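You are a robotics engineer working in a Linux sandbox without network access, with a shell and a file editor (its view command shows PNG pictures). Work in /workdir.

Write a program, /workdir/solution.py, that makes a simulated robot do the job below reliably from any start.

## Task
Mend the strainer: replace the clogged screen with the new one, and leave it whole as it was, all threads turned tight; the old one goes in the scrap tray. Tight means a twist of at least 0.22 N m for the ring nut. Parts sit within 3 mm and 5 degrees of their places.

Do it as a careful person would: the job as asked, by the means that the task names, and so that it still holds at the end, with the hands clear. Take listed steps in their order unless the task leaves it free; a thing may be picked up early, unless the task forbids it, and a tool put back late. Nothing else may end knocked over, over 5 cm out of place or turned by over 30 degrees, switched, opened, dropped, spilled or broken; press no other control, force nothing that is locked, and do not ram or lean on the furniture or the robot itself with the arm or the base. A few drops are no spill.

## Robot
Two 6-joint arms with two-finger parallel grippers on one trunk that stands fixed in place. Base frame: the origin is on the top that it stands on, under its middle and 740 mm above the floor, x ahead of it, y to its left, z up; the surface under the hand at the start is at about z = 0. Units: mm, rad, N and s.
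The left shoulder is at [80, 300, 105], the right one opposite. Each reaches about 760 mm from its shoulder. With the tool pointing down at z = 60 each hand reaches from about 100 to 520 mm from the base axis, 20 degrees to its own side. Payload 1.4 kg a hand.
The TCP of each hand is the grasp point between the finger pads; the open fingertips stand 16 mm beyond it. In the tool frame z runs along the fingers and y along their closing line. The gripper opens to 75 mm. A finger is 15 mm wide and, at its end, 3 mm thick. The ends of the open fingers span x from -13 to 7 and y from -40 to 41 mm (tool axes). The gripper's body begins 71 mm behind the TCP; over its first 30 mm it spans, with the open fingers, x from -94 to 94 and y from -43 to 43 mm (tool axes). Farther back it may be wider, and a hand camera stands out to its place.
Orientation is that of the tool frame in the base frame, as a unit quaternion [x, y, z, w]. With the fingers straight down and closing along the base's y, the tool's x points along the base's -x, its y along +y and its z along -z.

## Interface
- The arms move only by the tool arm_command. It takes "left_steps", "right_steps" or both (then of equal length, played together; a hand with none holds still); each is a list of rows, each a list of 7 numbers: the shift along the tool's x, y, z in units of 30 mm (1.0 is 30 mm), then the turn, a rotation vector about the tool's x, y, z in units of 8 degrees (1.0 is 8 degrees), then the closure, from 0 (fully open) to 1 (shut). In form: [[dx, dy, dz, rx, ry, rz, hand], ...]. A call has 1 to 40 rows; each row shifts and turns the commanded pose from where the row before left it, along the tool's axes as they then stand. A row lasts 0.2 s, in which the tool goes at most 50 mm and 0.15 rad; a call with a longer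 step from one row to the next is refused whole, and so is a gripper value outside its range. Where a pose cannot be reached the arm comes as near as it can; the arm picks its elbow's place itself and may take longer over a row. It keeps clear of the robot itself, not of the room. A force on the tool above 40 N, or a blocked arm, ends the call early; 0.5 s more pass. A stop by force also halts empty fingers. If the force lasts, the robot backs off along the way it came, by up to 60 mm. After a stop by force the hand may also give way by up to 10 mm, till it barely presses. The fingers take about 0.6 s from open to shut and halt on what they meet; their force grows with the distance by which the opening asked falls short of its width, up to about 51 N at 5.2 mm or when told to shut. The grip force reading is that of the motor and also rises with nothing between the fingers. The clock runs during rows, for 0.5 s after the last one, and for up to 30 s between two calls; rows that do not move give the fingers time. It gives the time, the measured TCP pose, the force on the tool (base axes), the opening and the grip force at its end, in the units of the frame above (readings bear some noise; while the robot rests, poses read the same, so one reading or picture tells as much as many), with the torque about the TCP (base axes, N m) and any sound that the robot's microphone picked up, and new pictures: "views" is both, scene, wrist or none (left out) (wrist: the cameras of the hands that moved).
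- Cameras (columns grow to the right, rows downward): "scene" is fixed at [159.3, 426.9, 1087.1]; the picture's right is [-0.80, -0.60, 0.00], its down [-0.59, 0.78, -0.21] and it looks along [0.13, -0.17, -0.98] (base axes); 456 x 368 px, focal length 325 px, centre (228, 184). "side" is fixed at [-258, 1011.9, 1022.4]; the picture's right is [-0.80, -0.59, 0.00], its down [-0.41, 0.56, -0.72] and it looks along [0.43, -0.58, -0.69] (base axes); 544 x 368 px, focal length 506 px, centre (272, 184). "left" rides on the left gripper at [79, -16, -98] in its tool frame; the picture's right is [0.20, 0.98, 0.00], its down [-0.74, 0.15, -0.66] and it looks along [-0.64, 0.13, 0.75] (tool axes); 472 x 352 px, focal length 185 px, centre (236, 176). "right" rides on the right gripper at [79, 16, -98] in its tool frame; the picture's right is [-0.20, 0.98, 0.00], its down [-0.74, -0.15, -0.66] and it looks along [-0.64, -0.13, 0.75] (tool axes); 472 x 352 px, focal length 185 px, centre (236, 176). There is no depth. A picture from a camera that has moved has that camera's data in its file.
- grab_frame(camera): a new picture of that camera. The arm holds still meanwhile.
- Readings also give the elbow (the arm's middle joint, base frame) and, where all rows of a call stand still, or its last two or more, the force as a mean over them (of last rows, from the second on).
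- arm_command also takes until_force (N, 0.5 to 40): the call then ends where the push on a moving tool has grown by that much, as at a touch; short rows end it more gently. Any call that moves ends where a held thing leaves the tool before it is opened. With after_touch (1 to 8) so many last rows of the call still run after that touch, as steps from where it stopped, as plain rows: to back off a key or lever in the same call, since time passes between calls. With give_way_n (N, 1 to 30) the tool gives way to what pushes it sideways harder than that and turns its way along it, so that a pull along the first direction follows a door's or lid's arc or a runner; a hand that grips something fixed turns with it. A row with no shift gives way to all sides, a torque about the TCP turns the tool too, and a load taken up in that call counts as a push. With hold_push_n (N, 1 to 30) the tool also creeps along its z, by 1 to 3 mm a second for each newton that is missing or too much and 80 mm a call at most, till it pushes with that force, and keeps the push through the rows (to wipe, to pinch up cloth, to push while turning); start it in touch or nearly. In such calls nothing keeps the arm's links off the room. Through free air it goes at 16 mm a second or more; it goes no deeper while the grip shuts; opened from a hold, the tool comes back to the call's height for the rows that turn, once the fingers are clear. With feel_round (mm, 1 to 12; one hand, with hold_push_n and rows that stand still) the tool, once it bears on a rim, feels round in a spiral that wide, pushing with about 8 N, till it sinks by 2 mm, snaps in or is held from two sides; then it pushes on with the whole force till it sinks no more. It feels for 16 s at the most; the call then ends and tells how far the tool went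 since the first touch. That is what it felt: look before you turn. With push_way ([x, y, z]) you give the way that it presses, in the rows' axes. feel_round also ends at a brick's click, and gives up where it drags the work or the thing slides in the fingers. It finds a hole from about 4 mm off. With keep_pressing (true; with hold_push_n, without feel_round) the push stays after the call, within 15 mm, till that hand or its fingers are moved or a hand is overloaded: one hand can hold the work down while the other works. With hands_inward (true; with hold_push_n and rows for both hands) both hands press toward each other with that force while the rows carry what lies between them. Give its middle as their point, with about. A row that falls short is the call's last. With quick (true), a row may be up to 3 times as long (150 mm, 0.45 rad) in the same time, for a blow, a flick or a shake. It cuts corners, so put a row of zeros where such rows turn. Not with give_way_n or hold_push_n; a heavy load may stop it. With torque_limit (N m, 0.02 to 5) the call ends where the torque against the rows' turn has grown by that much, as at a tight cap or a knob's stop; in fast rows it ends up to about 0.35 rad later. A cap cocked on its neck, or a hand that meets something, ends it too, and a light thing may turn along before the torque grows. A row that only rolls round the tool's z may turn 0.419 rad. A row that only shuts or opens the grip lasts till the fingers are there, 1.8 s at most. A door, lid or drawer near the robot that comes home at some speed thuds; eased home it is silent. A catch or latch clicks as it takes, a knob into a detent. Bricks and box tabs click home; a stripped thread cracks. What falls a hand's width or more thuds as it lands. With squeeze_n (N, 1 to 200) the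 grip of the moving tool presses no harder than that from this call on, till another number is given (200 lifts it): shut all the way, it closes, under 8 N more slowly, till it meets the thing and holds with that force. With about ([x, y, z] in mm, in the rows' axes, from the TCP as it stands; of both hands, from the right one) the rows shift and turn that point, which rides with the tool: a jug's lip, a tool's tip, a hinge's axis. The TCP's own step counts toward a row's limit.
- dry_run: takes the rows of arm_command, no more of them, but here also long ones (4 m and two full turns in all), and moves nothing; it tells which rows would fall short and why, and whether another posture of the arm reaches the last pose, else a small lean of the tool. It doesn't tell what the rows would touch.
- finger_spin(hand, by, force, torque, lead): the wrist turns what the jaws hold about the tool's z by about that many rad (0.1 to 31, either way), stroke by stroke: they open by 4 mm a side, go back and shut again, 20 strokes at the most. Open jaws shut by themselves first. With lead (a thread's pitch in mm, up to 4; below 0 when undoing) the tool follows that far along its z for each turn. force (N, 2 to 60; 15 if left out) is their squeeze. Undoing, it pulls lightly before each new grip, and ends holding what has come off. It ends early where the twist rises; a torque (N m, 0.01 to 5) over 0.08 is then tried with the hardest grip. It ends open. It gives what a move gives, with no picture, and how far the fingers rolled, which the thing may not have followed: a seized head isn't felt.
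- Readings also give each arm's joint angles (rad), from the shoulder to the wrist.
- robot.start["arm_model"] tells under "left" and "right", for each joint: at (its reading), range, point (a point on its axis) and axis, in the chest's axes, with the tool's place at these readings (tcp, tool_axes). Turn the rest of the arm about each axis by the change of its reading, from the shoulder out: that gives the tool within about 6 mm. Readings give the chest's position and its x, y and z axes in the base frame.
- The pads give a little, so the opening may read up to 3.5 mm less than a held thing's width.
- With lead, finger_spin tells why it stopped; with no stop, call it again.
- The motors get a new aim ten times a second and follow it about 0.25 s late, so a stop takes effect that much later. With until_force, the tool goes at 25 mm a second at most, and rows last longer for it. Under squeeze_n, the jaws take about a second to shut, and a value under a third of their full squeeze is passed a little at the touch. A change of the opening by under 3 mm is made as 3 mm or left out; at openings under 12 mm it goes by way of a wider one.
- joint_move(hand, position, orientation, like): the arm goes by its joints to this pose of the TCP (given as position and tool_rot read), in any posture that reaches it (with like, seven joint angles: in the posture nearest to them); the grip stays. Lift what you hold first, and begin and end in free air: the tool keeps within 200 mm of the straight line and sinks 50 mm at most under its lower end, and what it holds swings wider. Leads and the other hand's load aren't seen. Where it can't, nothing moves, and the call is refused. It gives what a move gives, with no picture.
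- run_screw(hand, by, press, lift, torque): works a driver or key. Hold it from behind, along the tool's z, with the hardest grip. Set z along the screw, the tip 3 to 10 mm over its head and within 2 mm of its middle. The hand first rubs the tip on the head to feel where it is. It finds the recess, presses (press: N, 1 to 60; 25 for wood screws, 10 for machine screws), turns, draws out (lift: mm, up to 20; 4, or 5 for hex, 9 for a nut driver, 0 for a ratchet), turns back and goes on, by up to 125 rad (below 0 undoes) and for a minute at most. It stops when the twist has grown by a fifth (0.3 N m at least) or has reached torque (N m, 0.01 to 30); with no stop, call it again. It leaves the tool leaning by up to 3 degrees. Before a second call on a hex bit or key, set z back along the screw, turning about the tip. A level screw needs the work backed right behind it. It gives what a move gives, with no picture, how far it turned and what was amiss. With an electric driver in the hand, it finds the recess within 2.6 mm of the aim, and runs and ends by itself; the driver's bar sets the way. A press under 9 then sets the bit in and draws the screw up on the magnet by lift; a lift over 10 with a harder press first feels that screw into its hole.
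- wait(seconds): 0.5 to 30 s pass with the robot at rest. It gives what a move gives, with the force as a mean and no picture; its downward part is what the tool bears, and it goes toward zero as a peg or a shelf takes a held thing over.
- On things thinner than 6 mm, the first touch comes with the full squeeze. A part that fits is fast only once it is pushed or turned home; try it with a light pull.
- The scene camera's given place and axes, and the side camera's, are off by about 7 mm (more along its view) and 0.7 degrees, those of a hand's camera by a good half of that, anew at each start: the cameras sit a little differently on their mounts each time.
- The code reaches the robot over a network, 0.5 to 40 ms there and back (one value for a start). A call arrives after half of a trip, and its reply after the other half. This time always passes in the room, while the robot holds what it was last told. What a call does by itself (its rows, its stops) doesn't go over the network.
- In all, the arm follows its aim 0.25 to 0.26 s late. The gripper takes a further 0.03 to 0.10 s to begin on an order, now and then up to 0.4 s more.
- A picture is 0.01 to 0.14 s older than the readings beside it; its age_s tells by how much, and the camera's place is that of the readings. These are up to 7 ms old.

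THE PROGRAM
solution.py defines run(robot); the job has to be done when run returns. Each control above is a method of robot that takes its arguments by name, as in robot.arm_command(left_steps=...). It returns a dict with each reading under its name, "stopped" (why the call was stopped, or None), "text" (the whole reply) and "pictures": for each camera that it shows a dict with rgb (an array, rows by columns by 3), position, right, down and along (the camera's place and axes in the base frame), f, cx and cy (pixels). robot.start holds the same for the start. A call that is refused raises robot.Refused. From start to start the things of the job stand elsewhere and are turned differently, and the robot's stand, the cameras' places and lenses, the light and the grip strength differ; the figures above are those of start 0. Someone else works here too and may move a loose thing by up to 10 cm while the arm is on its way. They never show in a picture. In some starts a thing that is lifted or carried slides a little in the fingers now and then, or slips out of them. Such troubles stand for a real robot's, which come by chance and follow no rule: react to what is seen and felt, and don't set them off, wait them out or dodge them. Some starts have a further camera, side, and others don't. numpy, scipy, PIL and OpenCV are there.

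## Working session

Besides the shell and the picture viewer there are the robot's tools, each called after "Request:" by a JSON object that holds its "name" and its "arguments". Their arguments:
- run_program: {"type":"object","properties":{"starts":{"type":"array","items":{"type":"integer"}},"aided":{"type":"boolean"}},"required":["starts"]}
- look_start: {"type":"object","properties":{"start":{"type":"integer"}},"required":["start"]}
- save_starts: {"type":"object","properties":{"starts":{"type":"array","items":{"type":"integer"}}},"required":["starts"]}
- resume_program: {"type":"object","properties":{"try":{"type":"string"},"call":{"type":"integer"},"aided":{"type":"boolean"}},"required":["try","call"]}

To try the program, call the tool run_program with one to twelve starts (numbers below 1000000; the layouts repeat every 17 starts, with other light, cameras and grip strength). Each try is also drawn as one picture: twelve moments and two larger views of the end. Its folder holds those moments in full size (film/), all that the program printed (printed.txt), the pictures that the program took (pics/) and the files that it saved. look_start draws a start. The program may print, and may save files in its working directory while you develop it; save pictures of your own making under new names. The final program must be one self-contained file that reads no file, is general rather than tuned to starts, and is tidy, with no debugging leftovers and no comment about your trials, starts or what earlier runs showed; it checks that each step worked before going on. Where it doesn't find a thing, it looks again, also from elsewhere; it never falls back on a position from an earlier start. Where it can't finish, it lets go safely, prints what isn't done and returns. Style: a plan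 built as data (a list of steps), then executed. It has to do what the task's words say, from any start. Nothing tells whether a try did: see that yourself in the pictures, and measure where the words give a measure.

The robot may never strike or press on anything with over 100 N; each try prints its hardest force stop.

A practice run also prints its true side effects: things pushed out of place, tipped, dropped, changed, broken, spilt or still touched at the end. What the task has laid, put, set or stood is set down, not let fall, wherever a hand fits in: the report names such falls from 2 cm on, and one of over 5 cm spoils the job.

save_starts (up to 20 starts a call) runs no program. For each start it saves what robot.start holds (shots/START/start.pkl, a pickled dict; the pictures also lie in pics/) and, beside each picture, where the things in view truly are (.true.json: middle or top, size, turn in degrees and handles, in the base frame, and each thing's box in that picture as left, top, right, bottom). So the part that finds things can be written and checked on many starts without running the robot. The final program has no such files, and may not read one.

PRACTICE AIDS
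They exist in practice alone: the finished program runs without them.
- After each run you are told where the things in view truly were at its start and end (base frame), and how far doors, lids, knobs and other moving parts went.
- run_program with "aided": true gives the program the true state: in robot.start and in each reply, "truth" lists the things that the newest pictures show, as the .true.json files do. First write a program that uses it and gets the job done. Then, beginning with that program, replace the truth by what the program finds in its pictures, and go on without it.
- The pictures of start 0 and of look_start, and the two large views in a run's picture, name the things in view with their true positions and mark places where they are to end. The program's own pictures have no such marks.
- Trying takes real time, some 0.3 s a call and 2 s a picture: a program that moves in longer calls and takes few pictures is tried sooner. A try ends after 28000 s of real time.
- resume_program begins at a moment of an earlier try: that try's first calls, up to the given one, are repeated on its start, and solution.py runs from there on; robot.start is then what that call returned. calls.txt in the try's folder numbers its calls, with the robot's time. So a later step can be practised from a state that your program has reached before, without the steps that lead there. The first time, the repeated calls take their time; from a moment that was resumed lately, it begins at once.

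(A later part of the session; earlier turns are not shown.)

```bash
cd /workdir; ls runs | tail -30; grep -n -i "stopped\|force" runs/047_start0/log.txt | head -40
```

```text
042_start79
042_start8
042_start80
043_start81
043_start82
043_start83
043_start84
043_start85
043_start86
043_start87
043_start88
043_start89
043_start90
043_start91
043_start92
044_start85
045_start85
046_start87
047_start0
047_start1
047_start10
047_start11
047_start2
047_start3
047_start4
047_start5
047_start6
047_start7
047_start8
047_start9
112:  63 t134 n1 P [305.7 348.6  65.9] lag [-1.7 -1.   6.7] F [-1.3, -0.7, 0.6] Tz -0.01 gap 74.6 stopped in row 1 (left hand): the force on the tool passed its limit at 40 N (the readings are from after the stop); the commanded pose is now the measured one stops so far: 1, the hardest at 40 N
628: 273 t418 n19 P [304.9 351.1  66.8] lag [-0.5  2.2 -0.2] F [1.1, 0.7, 2.5] Tz -0.12 gap 56.6 stopped in row 19 (left hand): the torque grew by the amount asked; the commanded pose is now the measured one stops so far: 1, the hardest at 40 N
```

```bash
cd /workdir/dev; wc -l head.py core.py parts.py calib.py find.py arm.py job.py; cat job.py
```

```text
   50 head.py
  192 core.py
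  103 parts.py
   76 calib.py
  138 find.py
  163 arm.py
  792 job.py
 1514 total


# ---------------------------------------------------------------- the job

Place = namedtuple("Place", "kind foot axis")    # kind: strainer, table, tray, hand (then in the tool frame) or lost


def lean_of(axis):
    """The lean at which a direction in the tool frame stands upright."""
    return np.arctan2(-axis[0], -axis[2])


class Job:
    LEANS = (0.35, 0.45, 0.25, 0.55, 0.15, 0.65, 0.75, 0.05)
    ROLLS = (0, 0.4, -0.4, 0.8, -0.8, 1.2, -1.2)

    def __init__(self, robot):
        self.robot = robot
        self.hands = [Hand(robot, side) for side in ("left", "right")]
        self.hand = self.hands[0]
        self.centre = self.yaw = self.tray = self.tray_yaw = self.empty_tray = self.scene = self.bare = None
        self.places = {}

    # ------------------------------------------------------------ getting about

    def held(self):
        return next((part for part, place in self.places.items() if place.kind == "hand"), None)

    def idle(self):
        return next(hand for hand in self.hands if hand is not self.hand)

    def obstacles(self, without=None):
        """What stands on the top, as upright cylinders: rows of x, y, radius and height."""
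        if self.centre is None:
            return np.array([[0, 0, 0, 0.0]])
        pipe, along = turn(UP * self.yaw)[:, 0], turn(UP * self.tray_yaw)
        rows = [(self.centre, NUT_R, NECK_TOP)] + [(self.centre + s * pipe, 19, 46) for s in (-70, -45, 45, 70)]
        rows += [(self.tray + along @ [s, t, 0], 42, TRAY[2]) for s in (-55, 0, 55) for t in (-30, 30)]
        for part, (kind, foot, axis) in self.places.items():
            if part is not without and kind != "hand":
                rows += [(foot + axis * s, part.width / 2, foot[2] + axis[2] * s + (1 - axis[2]) * part.width / 2)
                         for s in np.linspace(0, part.length, 4)]
                if part is BOWL:
                    rows.append((foot, NUT_R, foot[2] + 22 + 7 * (1 - axis[2])))
        return np.array([[*c[:2], r, top] for c, r, top in rows])

    def body(self):
        """Points on the hand and on what it holds (tool frame)."""
        X, part = hand_points(self.hand.read("finger_gap")), self.held()
        if part is None:
            return X
        _, foot, axis = self.places[part]
        a = np.arange(8) * np.pi / 4
        ring = np.c_[np.cos(a), np.sin(a), 0 * a] @ frame_of(axis).T
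        return np.vstack([X, foot - axis * part.hang + ring * (NUT_R if part is BOWL else part.width / 2),
                          foot + axis * part.length + ring * part.width / 2])

    @staticmethod
    def gaps(X, obstacles):
        """How far points lie beside the obstacles, and how far above them."""
        return np.linalg.norm(X[:, None, :2] - obstacles[:, :2], axis=-1) - obstacles[:, 2], X[:, 2:] - obstacles[:, 3]

    def clearance(self, P, R, opening, without):
        X = P + hand_points(opening) @ R.T
        return np.maximum(*self.gaps(X, self.obstacles(without))).min()

    def lost(self, part, how):
        """Note that a part has to be looked for, and keep clear of where it may still be."""
        kind, foot, _ = self.places[part]
        self.places[part] = Place("lost", self.hand.pose()[0] * LEVEL + UP * part.seat if kind == "hand" else foot, UP)
        return Trouble(f"the {part.name} {how}")

    def check_hold(self):
        part = self.held()
        if part is None:
            return
        if self.hand.reply["stopped"]:
            self.hand.play([], rest=3)
        if self.hand.read("finger_gap") < part.width - 8:
            raise self.lost(part, "slipped out of the fingers")

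    def go(self, poses):
        stopped = self.hand.follow(poses)
        if stopped == SHORT and np.linalg.norm(self.hand.pose()[0] - poses[-1][0]) < 25:
            stopped = self.hand.follow(poses[-1:])
        self.check_hold()
        if stopped:
            raise Trouble(f"the arm {stopped}")

    def move(self, P, R, step=25.0):
        self.go(self.hand.line(P, R, step))

    def travel(self, P, R, short=0.0):
        """Go to a pose, or stop so far short of it, rising over whatever is in the way."""
        hand, body, obstacles = self.hand, self.body(), self.obstacles()
        way = hand.way(P, R)
        if np.linalg.norm((P - way[0][0]) * LEVEL) > 40:
            hand.trim = np.zeros((2, 3))
        heights = []
        for p, r in way:
            X = p + body @ r.T
            beside, above = self.gaps(X, obstacles)
            camera = hand.camera_from_shoulder(p, r)
            over_shoulder = np.sqrt(100 ** 2 - camera[:2] @ camera[:2]) - camera[2] if np.hypot(*camera[:2]) < 100 else 0
            heights.append(p[2] + np.max(20 - above[beside < 25], initial=max(over_shoulder, 12 - X[:, 2].min(), 0)))
        heights = [max(heights[max(0, k - 1):k + 2]) for k in range(len(way))]

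        def upright(p, r, low, high):
            return [(p * LEVEL + UP * z, r) for z in np.linspace(low, high, int(abs(high - low) // 20) + 2)[1:]]

        across = [(p * LEVEL + UP * z, r) for (p, r), z in zip(way[1:], heights[1:])]
        onward = [(p, r) for p, r in across + upright(P, R, heights[-1], P[2]) if np.linalg.norm((P - p) * LEVEL) >= short]
        self.go(upright(*way[0], way[0][0][2], heights[0]) + onward)

    def over_strainer(self, height, lean, roll=0.0):
        return self.hand.eased(self.centre + UP * height, self.hand.axes_at(self.centre, lean, roll))

    def step_aside(self, hand, heading=1.75):
        """Draw a hand up and back, and swing it to its own side."""
        way = 1 if hand.side == "left" else -1
        P = hand.chain.base + turn(UP * way * heading) @ [200, 0, 200]
        working, self.hand = self.hand, hand
        try:
            here = hand.pose()[0]
            if self.centre is None and here[2] < 170:
                self.move(here * LEVEL + UP * 200 - 15 * unit((here - hand.chain.base) * LEVEL), hand.axes_at(here, 0.35))
            self.travel(P, hand.axes_at(P, 0.35))
        finally:
            self.hand = working

    # ------------------------------------------------------------ looking from above

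    def overhead(self):
        view = View(self.robot.grab_frame(camera="scene")["pictures"]["scene"])
        table = opened(Colours(view).table, 3)
        self.scene, self.bare = view, table if self.bare is None else self.bare | table
        return view

    def overheads(self):
        """Overhead views, with the arm out of the way in one place after another."""
        for heading in (1.75, -1.0, 0.5):
            self.step_aside(self.hand, heading)
            yield self.overhead()

    def room(self, X):
        """How far points keep from the idle arm, from large things on the top and from its edge."""
        scale = self.scene.f / self.scene.t[2]
        distance = cv2.distanceTransform(closed(opened(self.bare, 7), 160 * scale).astype(np.uint8), cv2.DIST_L2, 5) / scale
        on_top = np.nan_to_num(sample(distance, self.scene.project(X * LEVEL)[None]))[0]
        return np.minimum(on_top, self.idle().radius(X) - 130).min()

    def patches(self, view, part):
        """Where the overhead view has the part's colour on the table top, largest patch first."""
        scale = view.f / view.t[2]
        mask = getattr(Colours(view), part.colour) & closed(self.bare, 60 * scale)
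        return [view.at_height(uv, 10 if part is BOWL else 60) * LEVEL for uv in blobs(mask, 40 * scale ** 2, 4000 * scale ** 2)]

    def survey(self):
        self.overhead()
        for hand in self.hands:
            self.step_aside(hand)
        strainer, tray, screen = (0,), (0,), None
        for view in self.overheads():
            strainer = max(strainer, find_strainer(view), key=lambda found: found[0])
            tray = max(tray, (*find_tray(view), view), key=lambda found: found[0])
            screen = next(iter(self.patches(view, NEW_SCREEN)), screen)
            if strainer[0] > 1.6 and tray[0] > 0.8 and screen is not None:
                break
        if strainer[0] < 1.35 or tray[0] < 0.5 or screen is None:
            raise Trouble("the overhead camera doesn't show the strainer, the tray and the new screen")
        (_, self.centre, self.yaw), (_, self.tray, self.tray_yaw, view) = strainer, tray
        self.empty_tray = tray_floor(view, self.tray, self.tray_yaw)
        self.hand = min(self.hands, key=lambda h: max(1.5 * h.radius(self.centre), h.radius(self.tray), h.radius(screen)))
        self.places = {part: Place("strainer", self.centre + UP * part.seat, UP) for part in (BOWL, OLD_SCREEN)}
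        self.places[NEW_SCREEN] = Place("table", screen, UP)

    def keep_track(self):
        """Note loose things that have been moved, as far as the arm lets them be seen."""
        view = self.overhead()
        score, tray, yaw = find_tray(view, self.tray)
        if score > 0.8:
            self.tray, self.tray_yaw = tray, yaw
        for part in (NEW_SCREEN, BOWL):
            kind, foot, axis = self.places[part]
            seen = sorted(self.patches(view, part), key=lambda p: np.linalg.norm(p - foot))
            if kind == "table" and axis[2] > 0.5 and seen and 30 < np.linalg.norm(seen[0] - foot) < 140:
                self.places[part] = Place(kind, seen[0], axis)

    def tray_filled(self):
        """Whether something dark has come to be in the tray."""
        for view in self.overheads():
            score, tray, yaw = find_tray(view, self.tray)
            if score > 0.5 and 0 < (tray_floor(view, tray, yaw) < 0.75 * self.empty_tray).mean() < 0.35:
                return True
        return False

    # ------------------------------------------------------------ looking from the hand

    def sight(self, nut_top=None, view=None, start=None):
        """Look at the strainer and learn from it where the hand truly is; gives the view, or None."""
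        hand, calibration = self.hand, self.hand.calibration
        view = view or hand.look()
        height = 131 if any(place.kind == "strainer" for place in self.places.values()) else NECK_TOP
        doubt = 4 * calibration.doubt(*hand.reading())
        for reaches in ((8, 4, 2), (14, 9, 5, 3, 2))[start is not None:]:
            nudge, information, agree = fit_camera(view, self.centre, self.yaw, height, nut_top, doubt, reaches, start)
            count, share = agree.get("plate", (0, 0))
            if count >= 25 and share > 0.7:
                calibration.learn(*hand.reading(), *view.nudged(nudge), information)
                return hand.placed(view.picture)
        return None

    def first_sight(self):
        """Find the camera's place from the fingers, then the strainer from its red nut."""
        hand, calibration = self.hand, self.hand.calibration
        picture = hand.look().picture
        mount, share = fit_mount(View(picture, calibration.mount_R, calibration.mount_t), hand.side, hand.read("finger_gap"))
        if share > 0.5:
            calibration.mount_t = mount
        view = hand.placed(picture)
        nut = self.centre + UP * (NUT_TOP - 10)
        for uv in sorted(blobs(Colours(view).red, 150), key=lambda uv: np.linalg.norm(uv - view.project(nut)))[:2]:
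            start = np.r_[200 * np.cross(unit(view.rays(uv)), unit(nut - view.t)), 0, 0, 0]
            if self.sight(NUT_TOP, view, start):
                return True
        return False

    def calibrate(self):
        hand = self.hand
        outward = unit((self.centre - hand.chain.base) * LEVEL)
        for back, roll in ((45, 0), (25, 0.5), (25, -0.5)):
            if not hand.calibration.views:
                P = self.centre - min(back, hand.radius(self.centre) - 160) * outward + UP * 205
                self.travel(P, hand.axes_at(self.centre, 0.35, roll))
                self.first_sight()
        if not hand.calibration.views:
            raise Trouble("the hand's camera doesn't find the strainer")
        for roll in (0.7, -0.7, 0):
            R = hand.axes_at(self.centre, 0.2, roll)
            self.move(self.centre + 15 * R[:, 0] * LEVEL + UP * 172, R)
            self.sight(NUT_TOP)
        if len(hand.calibration.views) < 3:
            raise Trouble("too few views of the strainer's plate")

    def seated_height(self, part):
        """Height of the foot of a part's outline in the strainer, or None if it isn't seen there."""
        view = self.sight() or self.hand.look()
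        prior = lambda foot, axis: np.r_[(foot - self.centre - UP * part.seat) / [0.3, 0.3, 30], (axis - UP) / 0.005]
        fits = [fit_part(view, part.colour, part.crown, self.centre + UP * (part.seat + rise), UP, prior, (5, 3, 2))
                for rise in (-6, 0, 6, 12, 20)]
        foot, _, (_, share) = max(fits, key=lambda fit: fit[2][0])
        return foot[2] if share > part.sure and np.linalg.norm((foot - self.centre)[:2]) < 3.5 else None

    def spot(self, part):
        """Measure a part on the top near its known place; gives whether it was seen."""
        _, foot, axis = self.places[part]
        view, known = self.hand.look(), foot + axis * LEVEL * part.length / 2
        share, foot, axis = find_standing(view, part, known)
        if share <= 0.4:
            share, foot, axis = find_standing(view, part, known, play=8) if part is BOWL else find_lying(view, part, known)
        if share > 0.4:
            self.places[part] = Place("table", foot, axis)
        return share > 0.4

    def measure_hold(self, view):
        """Measure how the held part sits in the fingers now; gives whether it was seen."""
        part = self.held()
        _, foot, axis = self.places[part]
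        P, R = self.hand.pose()
        view = View(view.picture, R.T @ view.R, R.T @ (view.t - P))
        foot = foot - axis * part.hang
        reach, offset = -foot @ axis, np.cross(foot, axis)[1]

        def prior(f, a):
            return np.array([f[1] / 0.7, a[1] / 0.01, (np.cross(f, a)[1] - offset) / 1.0,
                             (-f @ a - reach) / 3, np.cross(a, axis)[1] / 0.05])

        fits = []
        for tilt, slide in ((0, 0), (0, 8), (0.15, 0), (-0.15, 0), (0.15, 10), (-0.15, 10), (0, 16), (0, 24), (0.3, 5), (-0.3, 5)):
            swing = turn([0, tilt, 0])
            fits.append(fit_part(view, part.colour, part.profiles, swing @ (foot - slide * axis), swing @ axis, prior))
            if fits[-1][2][1] > 0.7:
                break
        foot, axis, (_, share) = max(fits, key=lambda fit: fit[2][1])
        if share > 0.4:
            self.places[part] = Place("hand", foot + axis * part.hang, axis)
        return share > 0.4

    # ------------------------------------------------------------ the nut

    def nut_pose(self, top, roll):
        return self.over_strainer(top - 3, 0, roll)

    def stroke(self, top, rise, start, end, **options):
        count = int(np.ceil(abs(end - start) / 0.125))
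        return self.hand.follow([self.nut_pose(top + rise * k, start + (end - start) * k)
                                 for k in np.arange(1, count + 1) / count], **options)
< truncated lines 306-486 >
... and self.room(np.vstack([P + hand_points(opening) @ R.T, hand.wrist(hand.aim_for(P, R)[2])])) > 10 + 2 * spare)

    def lying_grip(self, part):
        """Pose in which to take a fallen screen, either end of which may become its foot, and the tool's tilt."""
        place = self.places[part]
        ends = [place, Place(place.kind, place.foot + place.axis * part.length, -place.axis)]
        ends.sort(key=lambda end: end.axis @ self.hand.pose()[1][:, 0])
        grips = [(RAISING_TILT, part.grip)] * (part is NEW_SCREEN) + list(product((0.3, 0, 0.5), (39, 24, 54)))
        for spare, (tilt, along), end in product((4, -4), grips, ends):
            P, R = end.foot + end.axis * along, tool_axes(np.arctan2(*end.axis[1::-1]), tilt)
            P[2] = np.clip(P[2], 19, 24)
            if self.has_room(P, R, part, spare):
                self.places[part] = end
                return P, R, tilt
        raise Trouble(f"the {part.name} lies where it can't be gripped")

    def lay_crosswise(self, part, height, tilt, side):
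        """Lay the held screen down again, so that it can be taken with the tilt that stands it up."""
        hand = self.hand
        for point in self.free_places(part) + UP * height:
            for roll in (side * np.pi / 2, -side * np.pi / 2):
                if all(self.has_room(point, hand.axes_at(point, lean, roll), part, 15) for lean in (RAISING_TILT, tilt)):
                    self.travel(point + UP * 14, hand.axes_at(point, tilt, roll))
                    hand.settle(point, hand.axes_at(point, tilt, roll), within=2)
                    return self.release("table")
        raise Trouble(f"there is no place to turn the {part.name} round")

    def take_fallen(self, part):
        """Grip a fallen screen. The clogged one is carried on as it lies; the new one is stood up, in one or two goes."""
        hand = self.hand
        hand.open(part.width + LYING_PLAY)
        P, R, tilt = self.lying_grip(part)
        self.travel(P + UP * 50, R)
        if self.spot(part):
            P, R, tilt = self.lying_grip(part)
            self.travel(P + UP * 50, R)
        if hand.pose()[0][2] > P[2] + 62:
            raise self.lost(part, "lies under something that stops the hand")
        self.move(P + UP * 8, R, step=12)
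        hand.settle(P, R, within=2)
        self.close_on(part)
        self.move(P + UP * 45, R, step=10)
        if part is OLD_SCREEN:
            _, foot, axis = self.places[part]
            self.places[part] = Place("hand", foot + (axis * part.length - R[2] * part.width) / 2, R[2])
        elif tilt == RAISING_TILT:
            self.set_down(self.free_place(part, [tilt + np.pi / 2]))
        else:
            self.lay_crosswise(part, P[2], tilt, np.copysign(1, turn_between(R, hand.axes_at(P, tilt))[2]))

    def approach(self, part, goal):
        """Go down on a part, looking at every stage; gives False if it has to be approached anew."""
        foot = self.places[part].foot * LEVEL
        R = self.hand.axes_at(foot, *self.choose_grip(part, foot, goal))
        self.travel(foot + UP * (part.grip + 75), R)
        for rise, slack in ((42, 30), (0, 12), (None, 6)):
            if not self.spot(part):
                raise self.lost(part, "isn't where it was seen")
            expected, (_, foot, axis) = foot, self.places[part]
            if axis[2] < 0.5 or np.linalg.norm((foot - expected)[:2]) > slack:
                return False
            if rise is not None:
                self.move(foot + UP * (part.grip + rise), R)
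            if not rise:
                self.hand.settle(foot + UP * part.grip, R, within=1.5)
        return True

    def pick_up(self, part, goal):
        for _ in range(8):
            self.withdraw()
            if self.places[part].axis[2] < 0.5:
                self.take_fallen(part)
            elif self.approach(part, goal):
                self.close_on(part)
                P, R = self.hand.pose()
                self.move(P + UP * 30, R, step=10)
            if self.held() is part:
                return
        raise Trouble(f"the {part.name} doesn't stay in one place")

    # ------------------------------------------------------------ setting parts down

    def foot_height(self):
        P, R = self.hand.pose()
        return (P + R @ self.places[self.held()].foot)[2]

    def lower(self, foot, roll=0.0, halt=-np.inf):
        """Lower the held part over a point till it bears on something or is down to halt; gives its foot's height."""
        P, _ = self.holding_pose(foot, roll)
        heights, steered = [self.foot_height()], np.zeros(3)
        while heights[-1] > foot[2] - 12 and len(heights) < 40:
            if heights[-1] < halt or len(heights) > 3 and heights[-3] - heights[-1] < 3:
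                return heights[-1]
            steer = np.clip(steered + 0.6 * (P - self.hand.pose()[0]) * LEVEL, -6, 6) - steered
            steered += steer
            self.hand.nudge(steer - UP * 4)
            self.check_hold()
            heights.append(self.foot_height())
        raise Trouble(f"the {self.held().name} met nothing to stand on")

    def release(self, kind, opening=FULL_OPENING):
        part = self.held()
        P, R = self.hand.pose()
        _, foot, _ = self.places[part]
        self.hand.nudge(UP * np.clip((self.hand.reading()[1] - self.hand.aim_p)[2] - 1, 0, 25), rest=0)
        self.check_hold()
        self.places[part] = Place(kind, self.centre + UP * part.seat if kind == "strainer" else (P + R @ foot) * LEVEL, UP)
        self.hand.open(opening)
        self.move(P + UP * (part.length - part.grip + 35), R, step=12)

    def withdraw(self):
        """Lift the hand clear, opening it first if it holds no part."""
        if self.hand.closure and self.held() is None:
            self.hand.open()
        P, R = self.hand.pose()
        beside, above = self.gaps(P + self.body() @ R.T, self.obstacles())
        rise = max(np.max(20 - above[beside < 25], initial=0), 120 - P[2])
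        if rise > 0:
            self.hand.follow(self.hand.line(P + UP * rise, R, 15))

    def free_places(self, part):
        """Bare places on the top, those near the strainer and far from everything else first."""
        X, bare = flatten(self.scene, self.bare, self.centre, 0, 420, 10)
        room = cv2.distanceTransform((bare > 0.5).astype(np.uint8), cv2.DIST_L2, 5).ravel() * 10
        X = X.reshape(-1, 3)
        apart = self.gaps(X, self.obstacles(part))[0].min(1)
        cost = (np.linalg.norm(X - self.centre, axis=1) + 0.5 * np.abs(self.hand.radius(X) - 300)
                - 3 * np.minimum(room, 90) - 3 * np.minimum(apart, 110))
        usable = np.flatnonzero((room > 45) & (apart > 55) & (np.abs(self.hand.radius(X) - 310) < 130)
                                & (np.linalg.norm(X, axis=1) > 180) & (self.idle().radius(X) > 260))
        return X[usable[np.argsort(cost[usable])]]

    def free_place(self, part, leans):
        """A bare place with room for the hand to stand a part there."""
        for foot in self.free_places(part):
            for lean in leans:
                if (self.clearance(foot + UP * part.grip, self.hand.axes_at(foot, lean), FULL_OPENING, part) > 25
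                        and self.can_serve(foot, part, lean)):
                    return foot
        raise Trouble("there is no free place on the top")

    def tray_place(self):
        """A place well inside the tray, on the arm's side."""
        axes = turn(UP * self.tray_yaw)
        inward = np.clip(self.hand.radius(self.tray) - 400, 0, 60) * unit((self.hand.chain.base - self.tray) * LEVEL)
        return self.tray + axes @ np.clip(inward @ axes, [-42, -18, 0], [42, 18, 0]) + UP * 4

    def set_down(self, foot):
        self.travel(*self.holding_pose(foot + UP * 40))
        if self.measure_hold(self.hand.look()):
            self.move(*self.holding_pose(foot + UP * 18))
        self.lower(foot)
        self.release("table")

    def park(self, part):
        self.set_down(self.free_place(part, [lean_of(self.places[part].axis)]))
        if not self.spot(part):
            raise self.lost(part, "isn't where it was set down")

    def discard(self, part):
        for _ in range(3):
            foot = self.tray_place()
            roll = self.roll_at(foot, part, lean_of(self.places[part].axis)) or 0
            self.travel(*self.holding_pose(foot + UP * 60, roll))
            expected = self.tray
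            self.keep_track()
            score, tray, yaw = find_tray(self.hand.look(), self.tray)
            if score > 0.75 and np.linalg.norm(tray - expected) > 25:
                self.tray, self.tray_yaw = tray, yaw
            if np.linalg.norm(self.tray - expected) < 15:
                break
        else:
            raise Trouble("the tray doesn't stay in one place")
        self.move(*self.holding_pose(foot + UP * 34, roll))
        if self.lower(foot, roll) > 28:
            raise Trouble(f"the {part.name} didn't reach the floor of the tray")
        self.release("tray", 55)
        if not self.tray_filled():
            raise self.lost(part, "isn't seen in the tray")

    def aim_at_seat(self, height, roll):
        if not self.measure_hold(self.sight() or self.hand.look()):
            raise Trouble(f"the {self.held().name} can't be made out in the fingers")
        self.hand.settle(*self.holding_pose(self.centre + UP * height, roll))

    def fit(self, part):
        clear, near = (140, 80) if part is BOWL else (85, 70)
        roll = self.roll_at(self.centre + UP * part.seat, part, lean_of(self.places[part].axis)) or 0
        self.travel(*self.holding_pose(self.centre + UP * clear, roll), short=55)
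        if self.measure_hold(self.hand.look()) and np.linalg.norm(self.places[part].foot) > part.grip + 10:
            raise Trouble(f"the {part.name} has slid down in the fingers")
        self.travel(*self.holding_pose(self.centre + UP * clear, roll))
        for offset in ((0, 0), (0, 0), (2.5, 0), (-2.5, 0), (0, 2.5), (0, -2.5)):
            seat = self.centre + [*offset, part.seat]
            self.aim_at_seat(clear, roll)
            if self.lower(seat, roll, halt=near) < near:
                self.aim_at_seat(self.foot_height(), roll)
                self.lower(seat, roll)
                self.hand.nudge(UP * -8)
                self.check_hold()
                if self.foot_height() < part.seat + 4.5:
                    break
            self.move(*self.holding_pose(self.centre + UP * clear, roll), step=8)
        else:
            raise Trouble(f"the {part.name} doesn't go home")
        self.release("strainer")
        if not self.sits(part):
            raise Trouble(f"the {part.name} doesn't sit in its place")

    def sits(self, part):
        self.come_over_strainer()
        height = self.seated_height(part)
        if height is None:
            raise self.lost(part, "isn't seen in the strainer")
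        return abs(height - (NUT_LOOSE - NUT_H if part is BOWL else part.seat)) < 3

    # ------------------------------------------------------------ the steps

    def bring(self, part, goal):
        """Take a part from wherever it is, and set it down on the table, in the tray or in the strainer."""
        if self.places[part].kind == "lost":
            self.places[part] = self.search(part)
        if self.places[part].kind == goal and (goal != "strainer" or self.sits(part)):
            return
        if self.held() is None:
            self.keep_track()
            target = {"table": lambda: self.free_place(part, self.LEANS[:3]), "tray": self.tray_place,
                      "strainer": lambda: self.centre + UP * part.seat}[goal]()
            (self.take_out if self.places[part].kind == "strainer" else self.pick_up)(part, target)
        {"table": self.park, "tray": self.discard, "strainer": self.fit}[goal](part)

    def check_screen(self):
        view = self.sight() or self.hand.look()
        _, crown = flatten(view, Colours(view).bluish, self.centre + UP * (NEW_SCREEN.seat + NEW_SCREEN.length), 0, 12, 2)
        if crown.mean() < 0.12:
            raise Trouble("the new screen doesn't show through the bowl")

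    def stand_clear(self):
        self.withdraw()
        self.step_aside(self.hand)

    def empty_hand(self):
        self.check_hold()
        if self.held() is not None:
            self.park(self.held())

    def get_free(self):
        self.withdraw()
        self.hand.anchor()

    def let_go(self):
        """Lower what is still held on to whatever is under it."""
        if self.held() is not None:
            P, R = self.hand.pose()
            self.lower((P + R @ self.places[self.held()].foot) * LEVEL, turn_between(R, self.hand.axes_at(P, 0))[2])
            self.release("table")


# redo: the earlier steps to go through again before a step is tried anew
Step = namedtuple("Step", "name action arguments redo", defaults=((), ()))

BOWL_OFF = Step("set the bowl and its nut aside", Job.bring, (BOWL, "table"))
SCREEN_IN = Step("fit the new screen", Job.bring, (NEW_SCREEN, "strainer"))
BOWL_ON = Step("put the bowl and its nut back", Job.bring, (BOWL, "strainer"), redo=(BOWL_OFF, SCREEN_IN))
HAND_AWAY = Step("take the hand away", Job.stand_clear)
PLAN = [
    Step("find the strainer, the tray and the new screen", Job.survey),
    Step("measure the arm against the strainer", Job.calibrate),
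    Step("undo the ring nut", Job.undo_nut),
    BOWL_OFF,
    Step("put the clogged screen in the scrap tray", Job.bring, (OLD_SCREEN, "tray")),
    SCREEN_IN,
    BOWL_ON,
    Step("see that the new screen is under the bowl", Job.check_screen, redo=(BOWL_OFF, SCREEN_IN, BOWL_ON)),
    Step("turn the ring nut tight", Job.tighten_nut),
    HAND_AWAY,
]
BEFORE_RETRY = [Step("set down what is held", Job.empty_hand), Step("lift the hand clear", Job.get_free)]
ON_GIVING_UP = [Step("let go", Job.let_go), HAND_AWAY]
ATTEMPTS = 6


def attempt(job, step):
    """Run one step; gives whether it worked."""
    try:
        step.action(job, *step.arguments)
    except (Trouble, np.linalg.LinAlgError, job.robot.Refused) as trouble:
        print(f"{step.name}: {trouble}")
        return False
    return True


def persist(job, step):
    """Try a step until it works; gives None, or else the step that failed last."""
    steps = [step]
    for _ in range(ATTEMPTS):
        failed = next((s for s in steps if not attempt(job, s)), None)
        if failed is None:
            break
        for remedy in BEFORE_RETRY:
            attempt(job, remedy)
        steps = [*step.redo, step]
    return failed


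def run(robot):
    job = Job(robot)
    for index, step in enumerate(PLAN):
        failed = persist(job, step)
        if failed is not None:
            for remedy in ON_GIVING_UP:
                attempt(job, remedy)
            print("Not done:", "; ".join(s.name for s in dict.fromkeys([failed, *PLAN[index:-1]])))
            return
    print("The strainer is mended.")
```

```bash
cd /workdir/dev; sed -n 300,490p job.py
```

```text
        self.travel(*self.over_strainer(165, 0.25))

    def reach_nut(self, top, roll):
        self.move(*self.over_strainer(112, 0.1))
        self.sight()
        self.hand.settle(*self.over_strainer(112, 0.1), within=2)
        self.move(*self.nut_pose(top, roll))
        self.hand.settle(*self.nut_pose(top, roll), within=1.5)

    def grip_nut(self, squeeze):
        if abs(self.hand.shut(squeeze) - 2 * NUT_R) > 4.5:
            raise Trouble("the fingers didn't close on the nut")

    def leave_nut(self):
        self.hand.open()
        self.move(*self.over_strainer(112, 0.1))
        self.move(*self.over_strainer(160, 0.25))

    def nut_top(self):
        foot = self.seated_height(BOWL)
        if foot is None:
            raise Trouble("the nut isn't seen on the strainer")
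        return foot + NUT_H

    def twist(self):
        """The torque that resists tightening."""
        return self.hand.read("ft_torque")[2]

    def nut_lifts(self):
        """Try the nut with a light pull, then set it down on its thread again."""
        low = self.hand.pose()[0][2]
        self.hand.nudge(UP * 13)
        risen = self.hand.pose()[0][2] - low
        for drop in (19, 4, 4, 4):
            self.hand.nudge(UP * -drop)
            if self.hand.pose()[0][2] < low + 0.2:
                break
        return risen > 3.5

    def undo_nut(self):
        self.keep_track()
        self.come_over_strainer()
        top, rise, squeeze = self.nut_top(), PITCH * SWING / np.pi, 50
        self.reach_nut(top, -SWING)
        for _ in range(16):
            self.grip_nut(squeeze)
            self.stroke(top, rise, -SWING, SWING)
            top, squeeze = min(top + rise, NUT_LOOSE), 50 if self.twist() < -0.3 else 25
            if top > NUT_LOOSE - 1.2 and self.nut_lifts():
                return self.leave_nut()
            self.hand.open()
            self.stroke(top, 0, SWING, -SWING, rest=0)
        raise Trouble("the nut doesn't come off its thread")

    def snug(self, friction):
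        """Turn on in small steps; gives whether the nut holds against the full twist."""
        for _ in range(12):
            roll = turn_between(self.hand.pose()[1], self.hand.axes_at(self.centre, 0))[2]
            if roll < -SWING - 0.45:
                break
            self.hand.nudge(np.zeros(3), UP * -0.035, rest=2, squeeze_n=40)
            if self.twist() - friction > TIGHT:
                self.hand.play([], rest=2)
                if self.twist() - friction > TIGHT:
                    return True
        return False

    def tighten_nut(self):
        self.come_over_strainer()
        top, rise, free = self.nut_top(), PITCH * SWING / np.pi, []
        self.reach_nut(top, SWING)
        for _ in range(16):
            self.grip_nut(22)
            stopped = self.stroke(top - 2, -rise, SWING, -SWING, torque_limit=0.25)
            friction = float(np.median(free)) if free else 0.1
            if stopped or self.twist() > friction + 0.15:
                if self.snug(max(friction, 0)):
                    break
            else:
                free.append(self.twist())
            top = max(top - rise, NUT_TOP)
            self.hand.open()
            self.move(*self.nut_pose(top, SWING))
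        else:
            raise Trouble("the nut doesn't get tight")
        self.leave_nut()
        if self.nut_top() > NUT_TOP + 2.5:
            self.undo_nut()
            raise Trouble("the nut bound before it was home")

    # ------------------------------------------------------------ taking parts

    def holding_pose(self, foot, roll=0.0):
        """The pose that has the held part upright with its foot at a point."""
        _, offset, axis = self.places[self.held()]
        R = self.hand.axes_at(foot, lean_of(axis), roll)
        return foot - R @ offset, R

    def can_serve(self, foot, part, lean, roll=0.0):
        """Whether the hand reaches a standing part, and can lift it from there."""
        R = self.hand.axes_at(foot, lean, roll)
        return all(self.hand.reaches(foot + UP * (part.grip + z), R) for z in (0, part.lift))

    def roll_at(self, foot, part, lean):
        """The least roll with which the hand can set a part down at a point, or None."""
        return next((roll for roll in self.ROLLS if self.can_serve(foot, part, lean, roll)), None)

    def choose_grip(self, part, foot, goal):
        """Lean and roll with which the hand has room at the part, and reaches the goal as well."""
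        choices = []
        for roll in self.ROLLS:
            for lean in self.LEANS:
                room = self.clearance(foot + UP * part.grip, self.hand.axes_at(foot, lean, roll), FULL_OPENING, part)
                choices.append((-min(room, 15), len(choices), lean, roll))
        for turned in self.ROLLS:
            leans = [lean for lean in self.LEANS if self.can_serve(goal, part, lean, turned)]
            for _, _, lean, roll in sorted(choices):
                if lean in leans and self.can_serve(foot, part, lean, roll):
                    return lean, roll
        raise Trouble(f"the {part.name} is out of reach")

    def close_on(self, part):
        _, foot, axis = self.places[part]
        if abs(self.hand.shut(25) - part.width + 1) > 3.5:
            raise self.lost(part, "isn't between the fingers")
        P, R = self.hand.pose()
        self.places[part] = Place("hand", (foot - P) @ R * [1, 0, 1], unit(axis @ R * [1, 0, 1]))

    def take_out(self, part, goal):
        foot = self.places[part].foot
        lean, roll = self.choose_grip(part, foot, goal)
        P, R = foot + UP * part.grip, self.hand.axes_at(foot, lean, roll)
        self.travel(self.centre + UP * 160, R)
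        self.sight()
        self.move(P, R)
        self.hand.settle(P, R)
        self.close_on(part)
        self.move(P + UP * 24, R, step=4)
        for _ in range(4):
            if self.hand.pose()[0][2] > P[2] + 9:
                self.move(P + UP * (90 if part is BOWL else 45), R, step=10)
                if part is BOWL:
                    self.measure_hold(self.hand.look())
                return
            self.hand.nudge(UP * 6)
            self.check_hold()
        self.move(P, R)
        self.release("strainer")
        if part is BOWL:
            self.undo_nut()
        raise Trouble(f"the {part.name} was stuck in the strainer")

    def search(self, part):
        """Find a part that isn't where it was: in the strainer, in the tray or on the top."""
        last = self.places[part]
        self.come_over_strainer()
        if self.seated_height(part) is not None:
            return Place("strainer", self.centre + UP * part.seat, UP)
        if part is OLD_SCREEN and self.tray_filled():
            return Place("tray", self.tray, UP)
        taken = np.array([place.foot * LEVEL for other, place in self.places.items() if other is not part] + [self.centre])
        for view in self.overheads():
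            feet = [foot for foot in self.patches(view, part)
                    if self.room(foot[None]) > 50 and (part is not OLD_SCREEN or np.linalg.norm(taken - foot, axis=1).min() > 40)]
            for foot in sorted(feet, key=lambda foot: np.linalg.norm(foot - last.foot))[:3]:
                above = self.hand.eased(foot + UP * 150, self.hand.axes_at(foot, 0.3))
                if self.hand.reaches(*above):
                    self.places[part] = Place("lost", foot, UP)
                    self.travel(*above)
                    if self.spot(part):
                        return self.places[part]
        self.places[part] = last
        raise Trouble(f"the {part.name} isn't found where it can be taken")

    def has_room(self, P, R, part, spare):
        """Whether the hand can take or lay down a lying screen in this pose."""
        hand, opening = self.hand, part.width + LYING_PLAY
        return (self.clearance(P, R, opening, part) > spare and all(hand.reaches(P + UP * z, R) for z in (0, 50))
                and self.room(np.vstack([P + hand_points(opening) @ R.T, hand.wrist(hand.aim_for(P, R)[2])])) > 10 + 2 * spare)

    def lying_grip(self, part):
        """Pose in which to take a fallen screen, either end of which may become its foot, and the tool's tilt."""
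        place = self.places[part]
        ends = [place, Place(place.kind, place.foot + place.axis * part.length, -place.axis)]
        ends.sort(key=lambda end: end.axis @ self.hand.pose()[1][:, 0])
        grips = [(RAISING_TILT, part.grip)] * (part is NEW_SCREEN) + list(product((0.3, 0, 0.5), (39, 24, 54)))
        for spare, (tilt, along), end in product((4, -4), grips, ends):
            P, R = end.foot + end.axis * along, tool_axes(np.arctan2(*end.axis[1::-1]), tilt)
            P[2] = np.clip(P[2], 19, 24)
            if self.has_room(P, R, part, spare):
                self.places[part] = end
```

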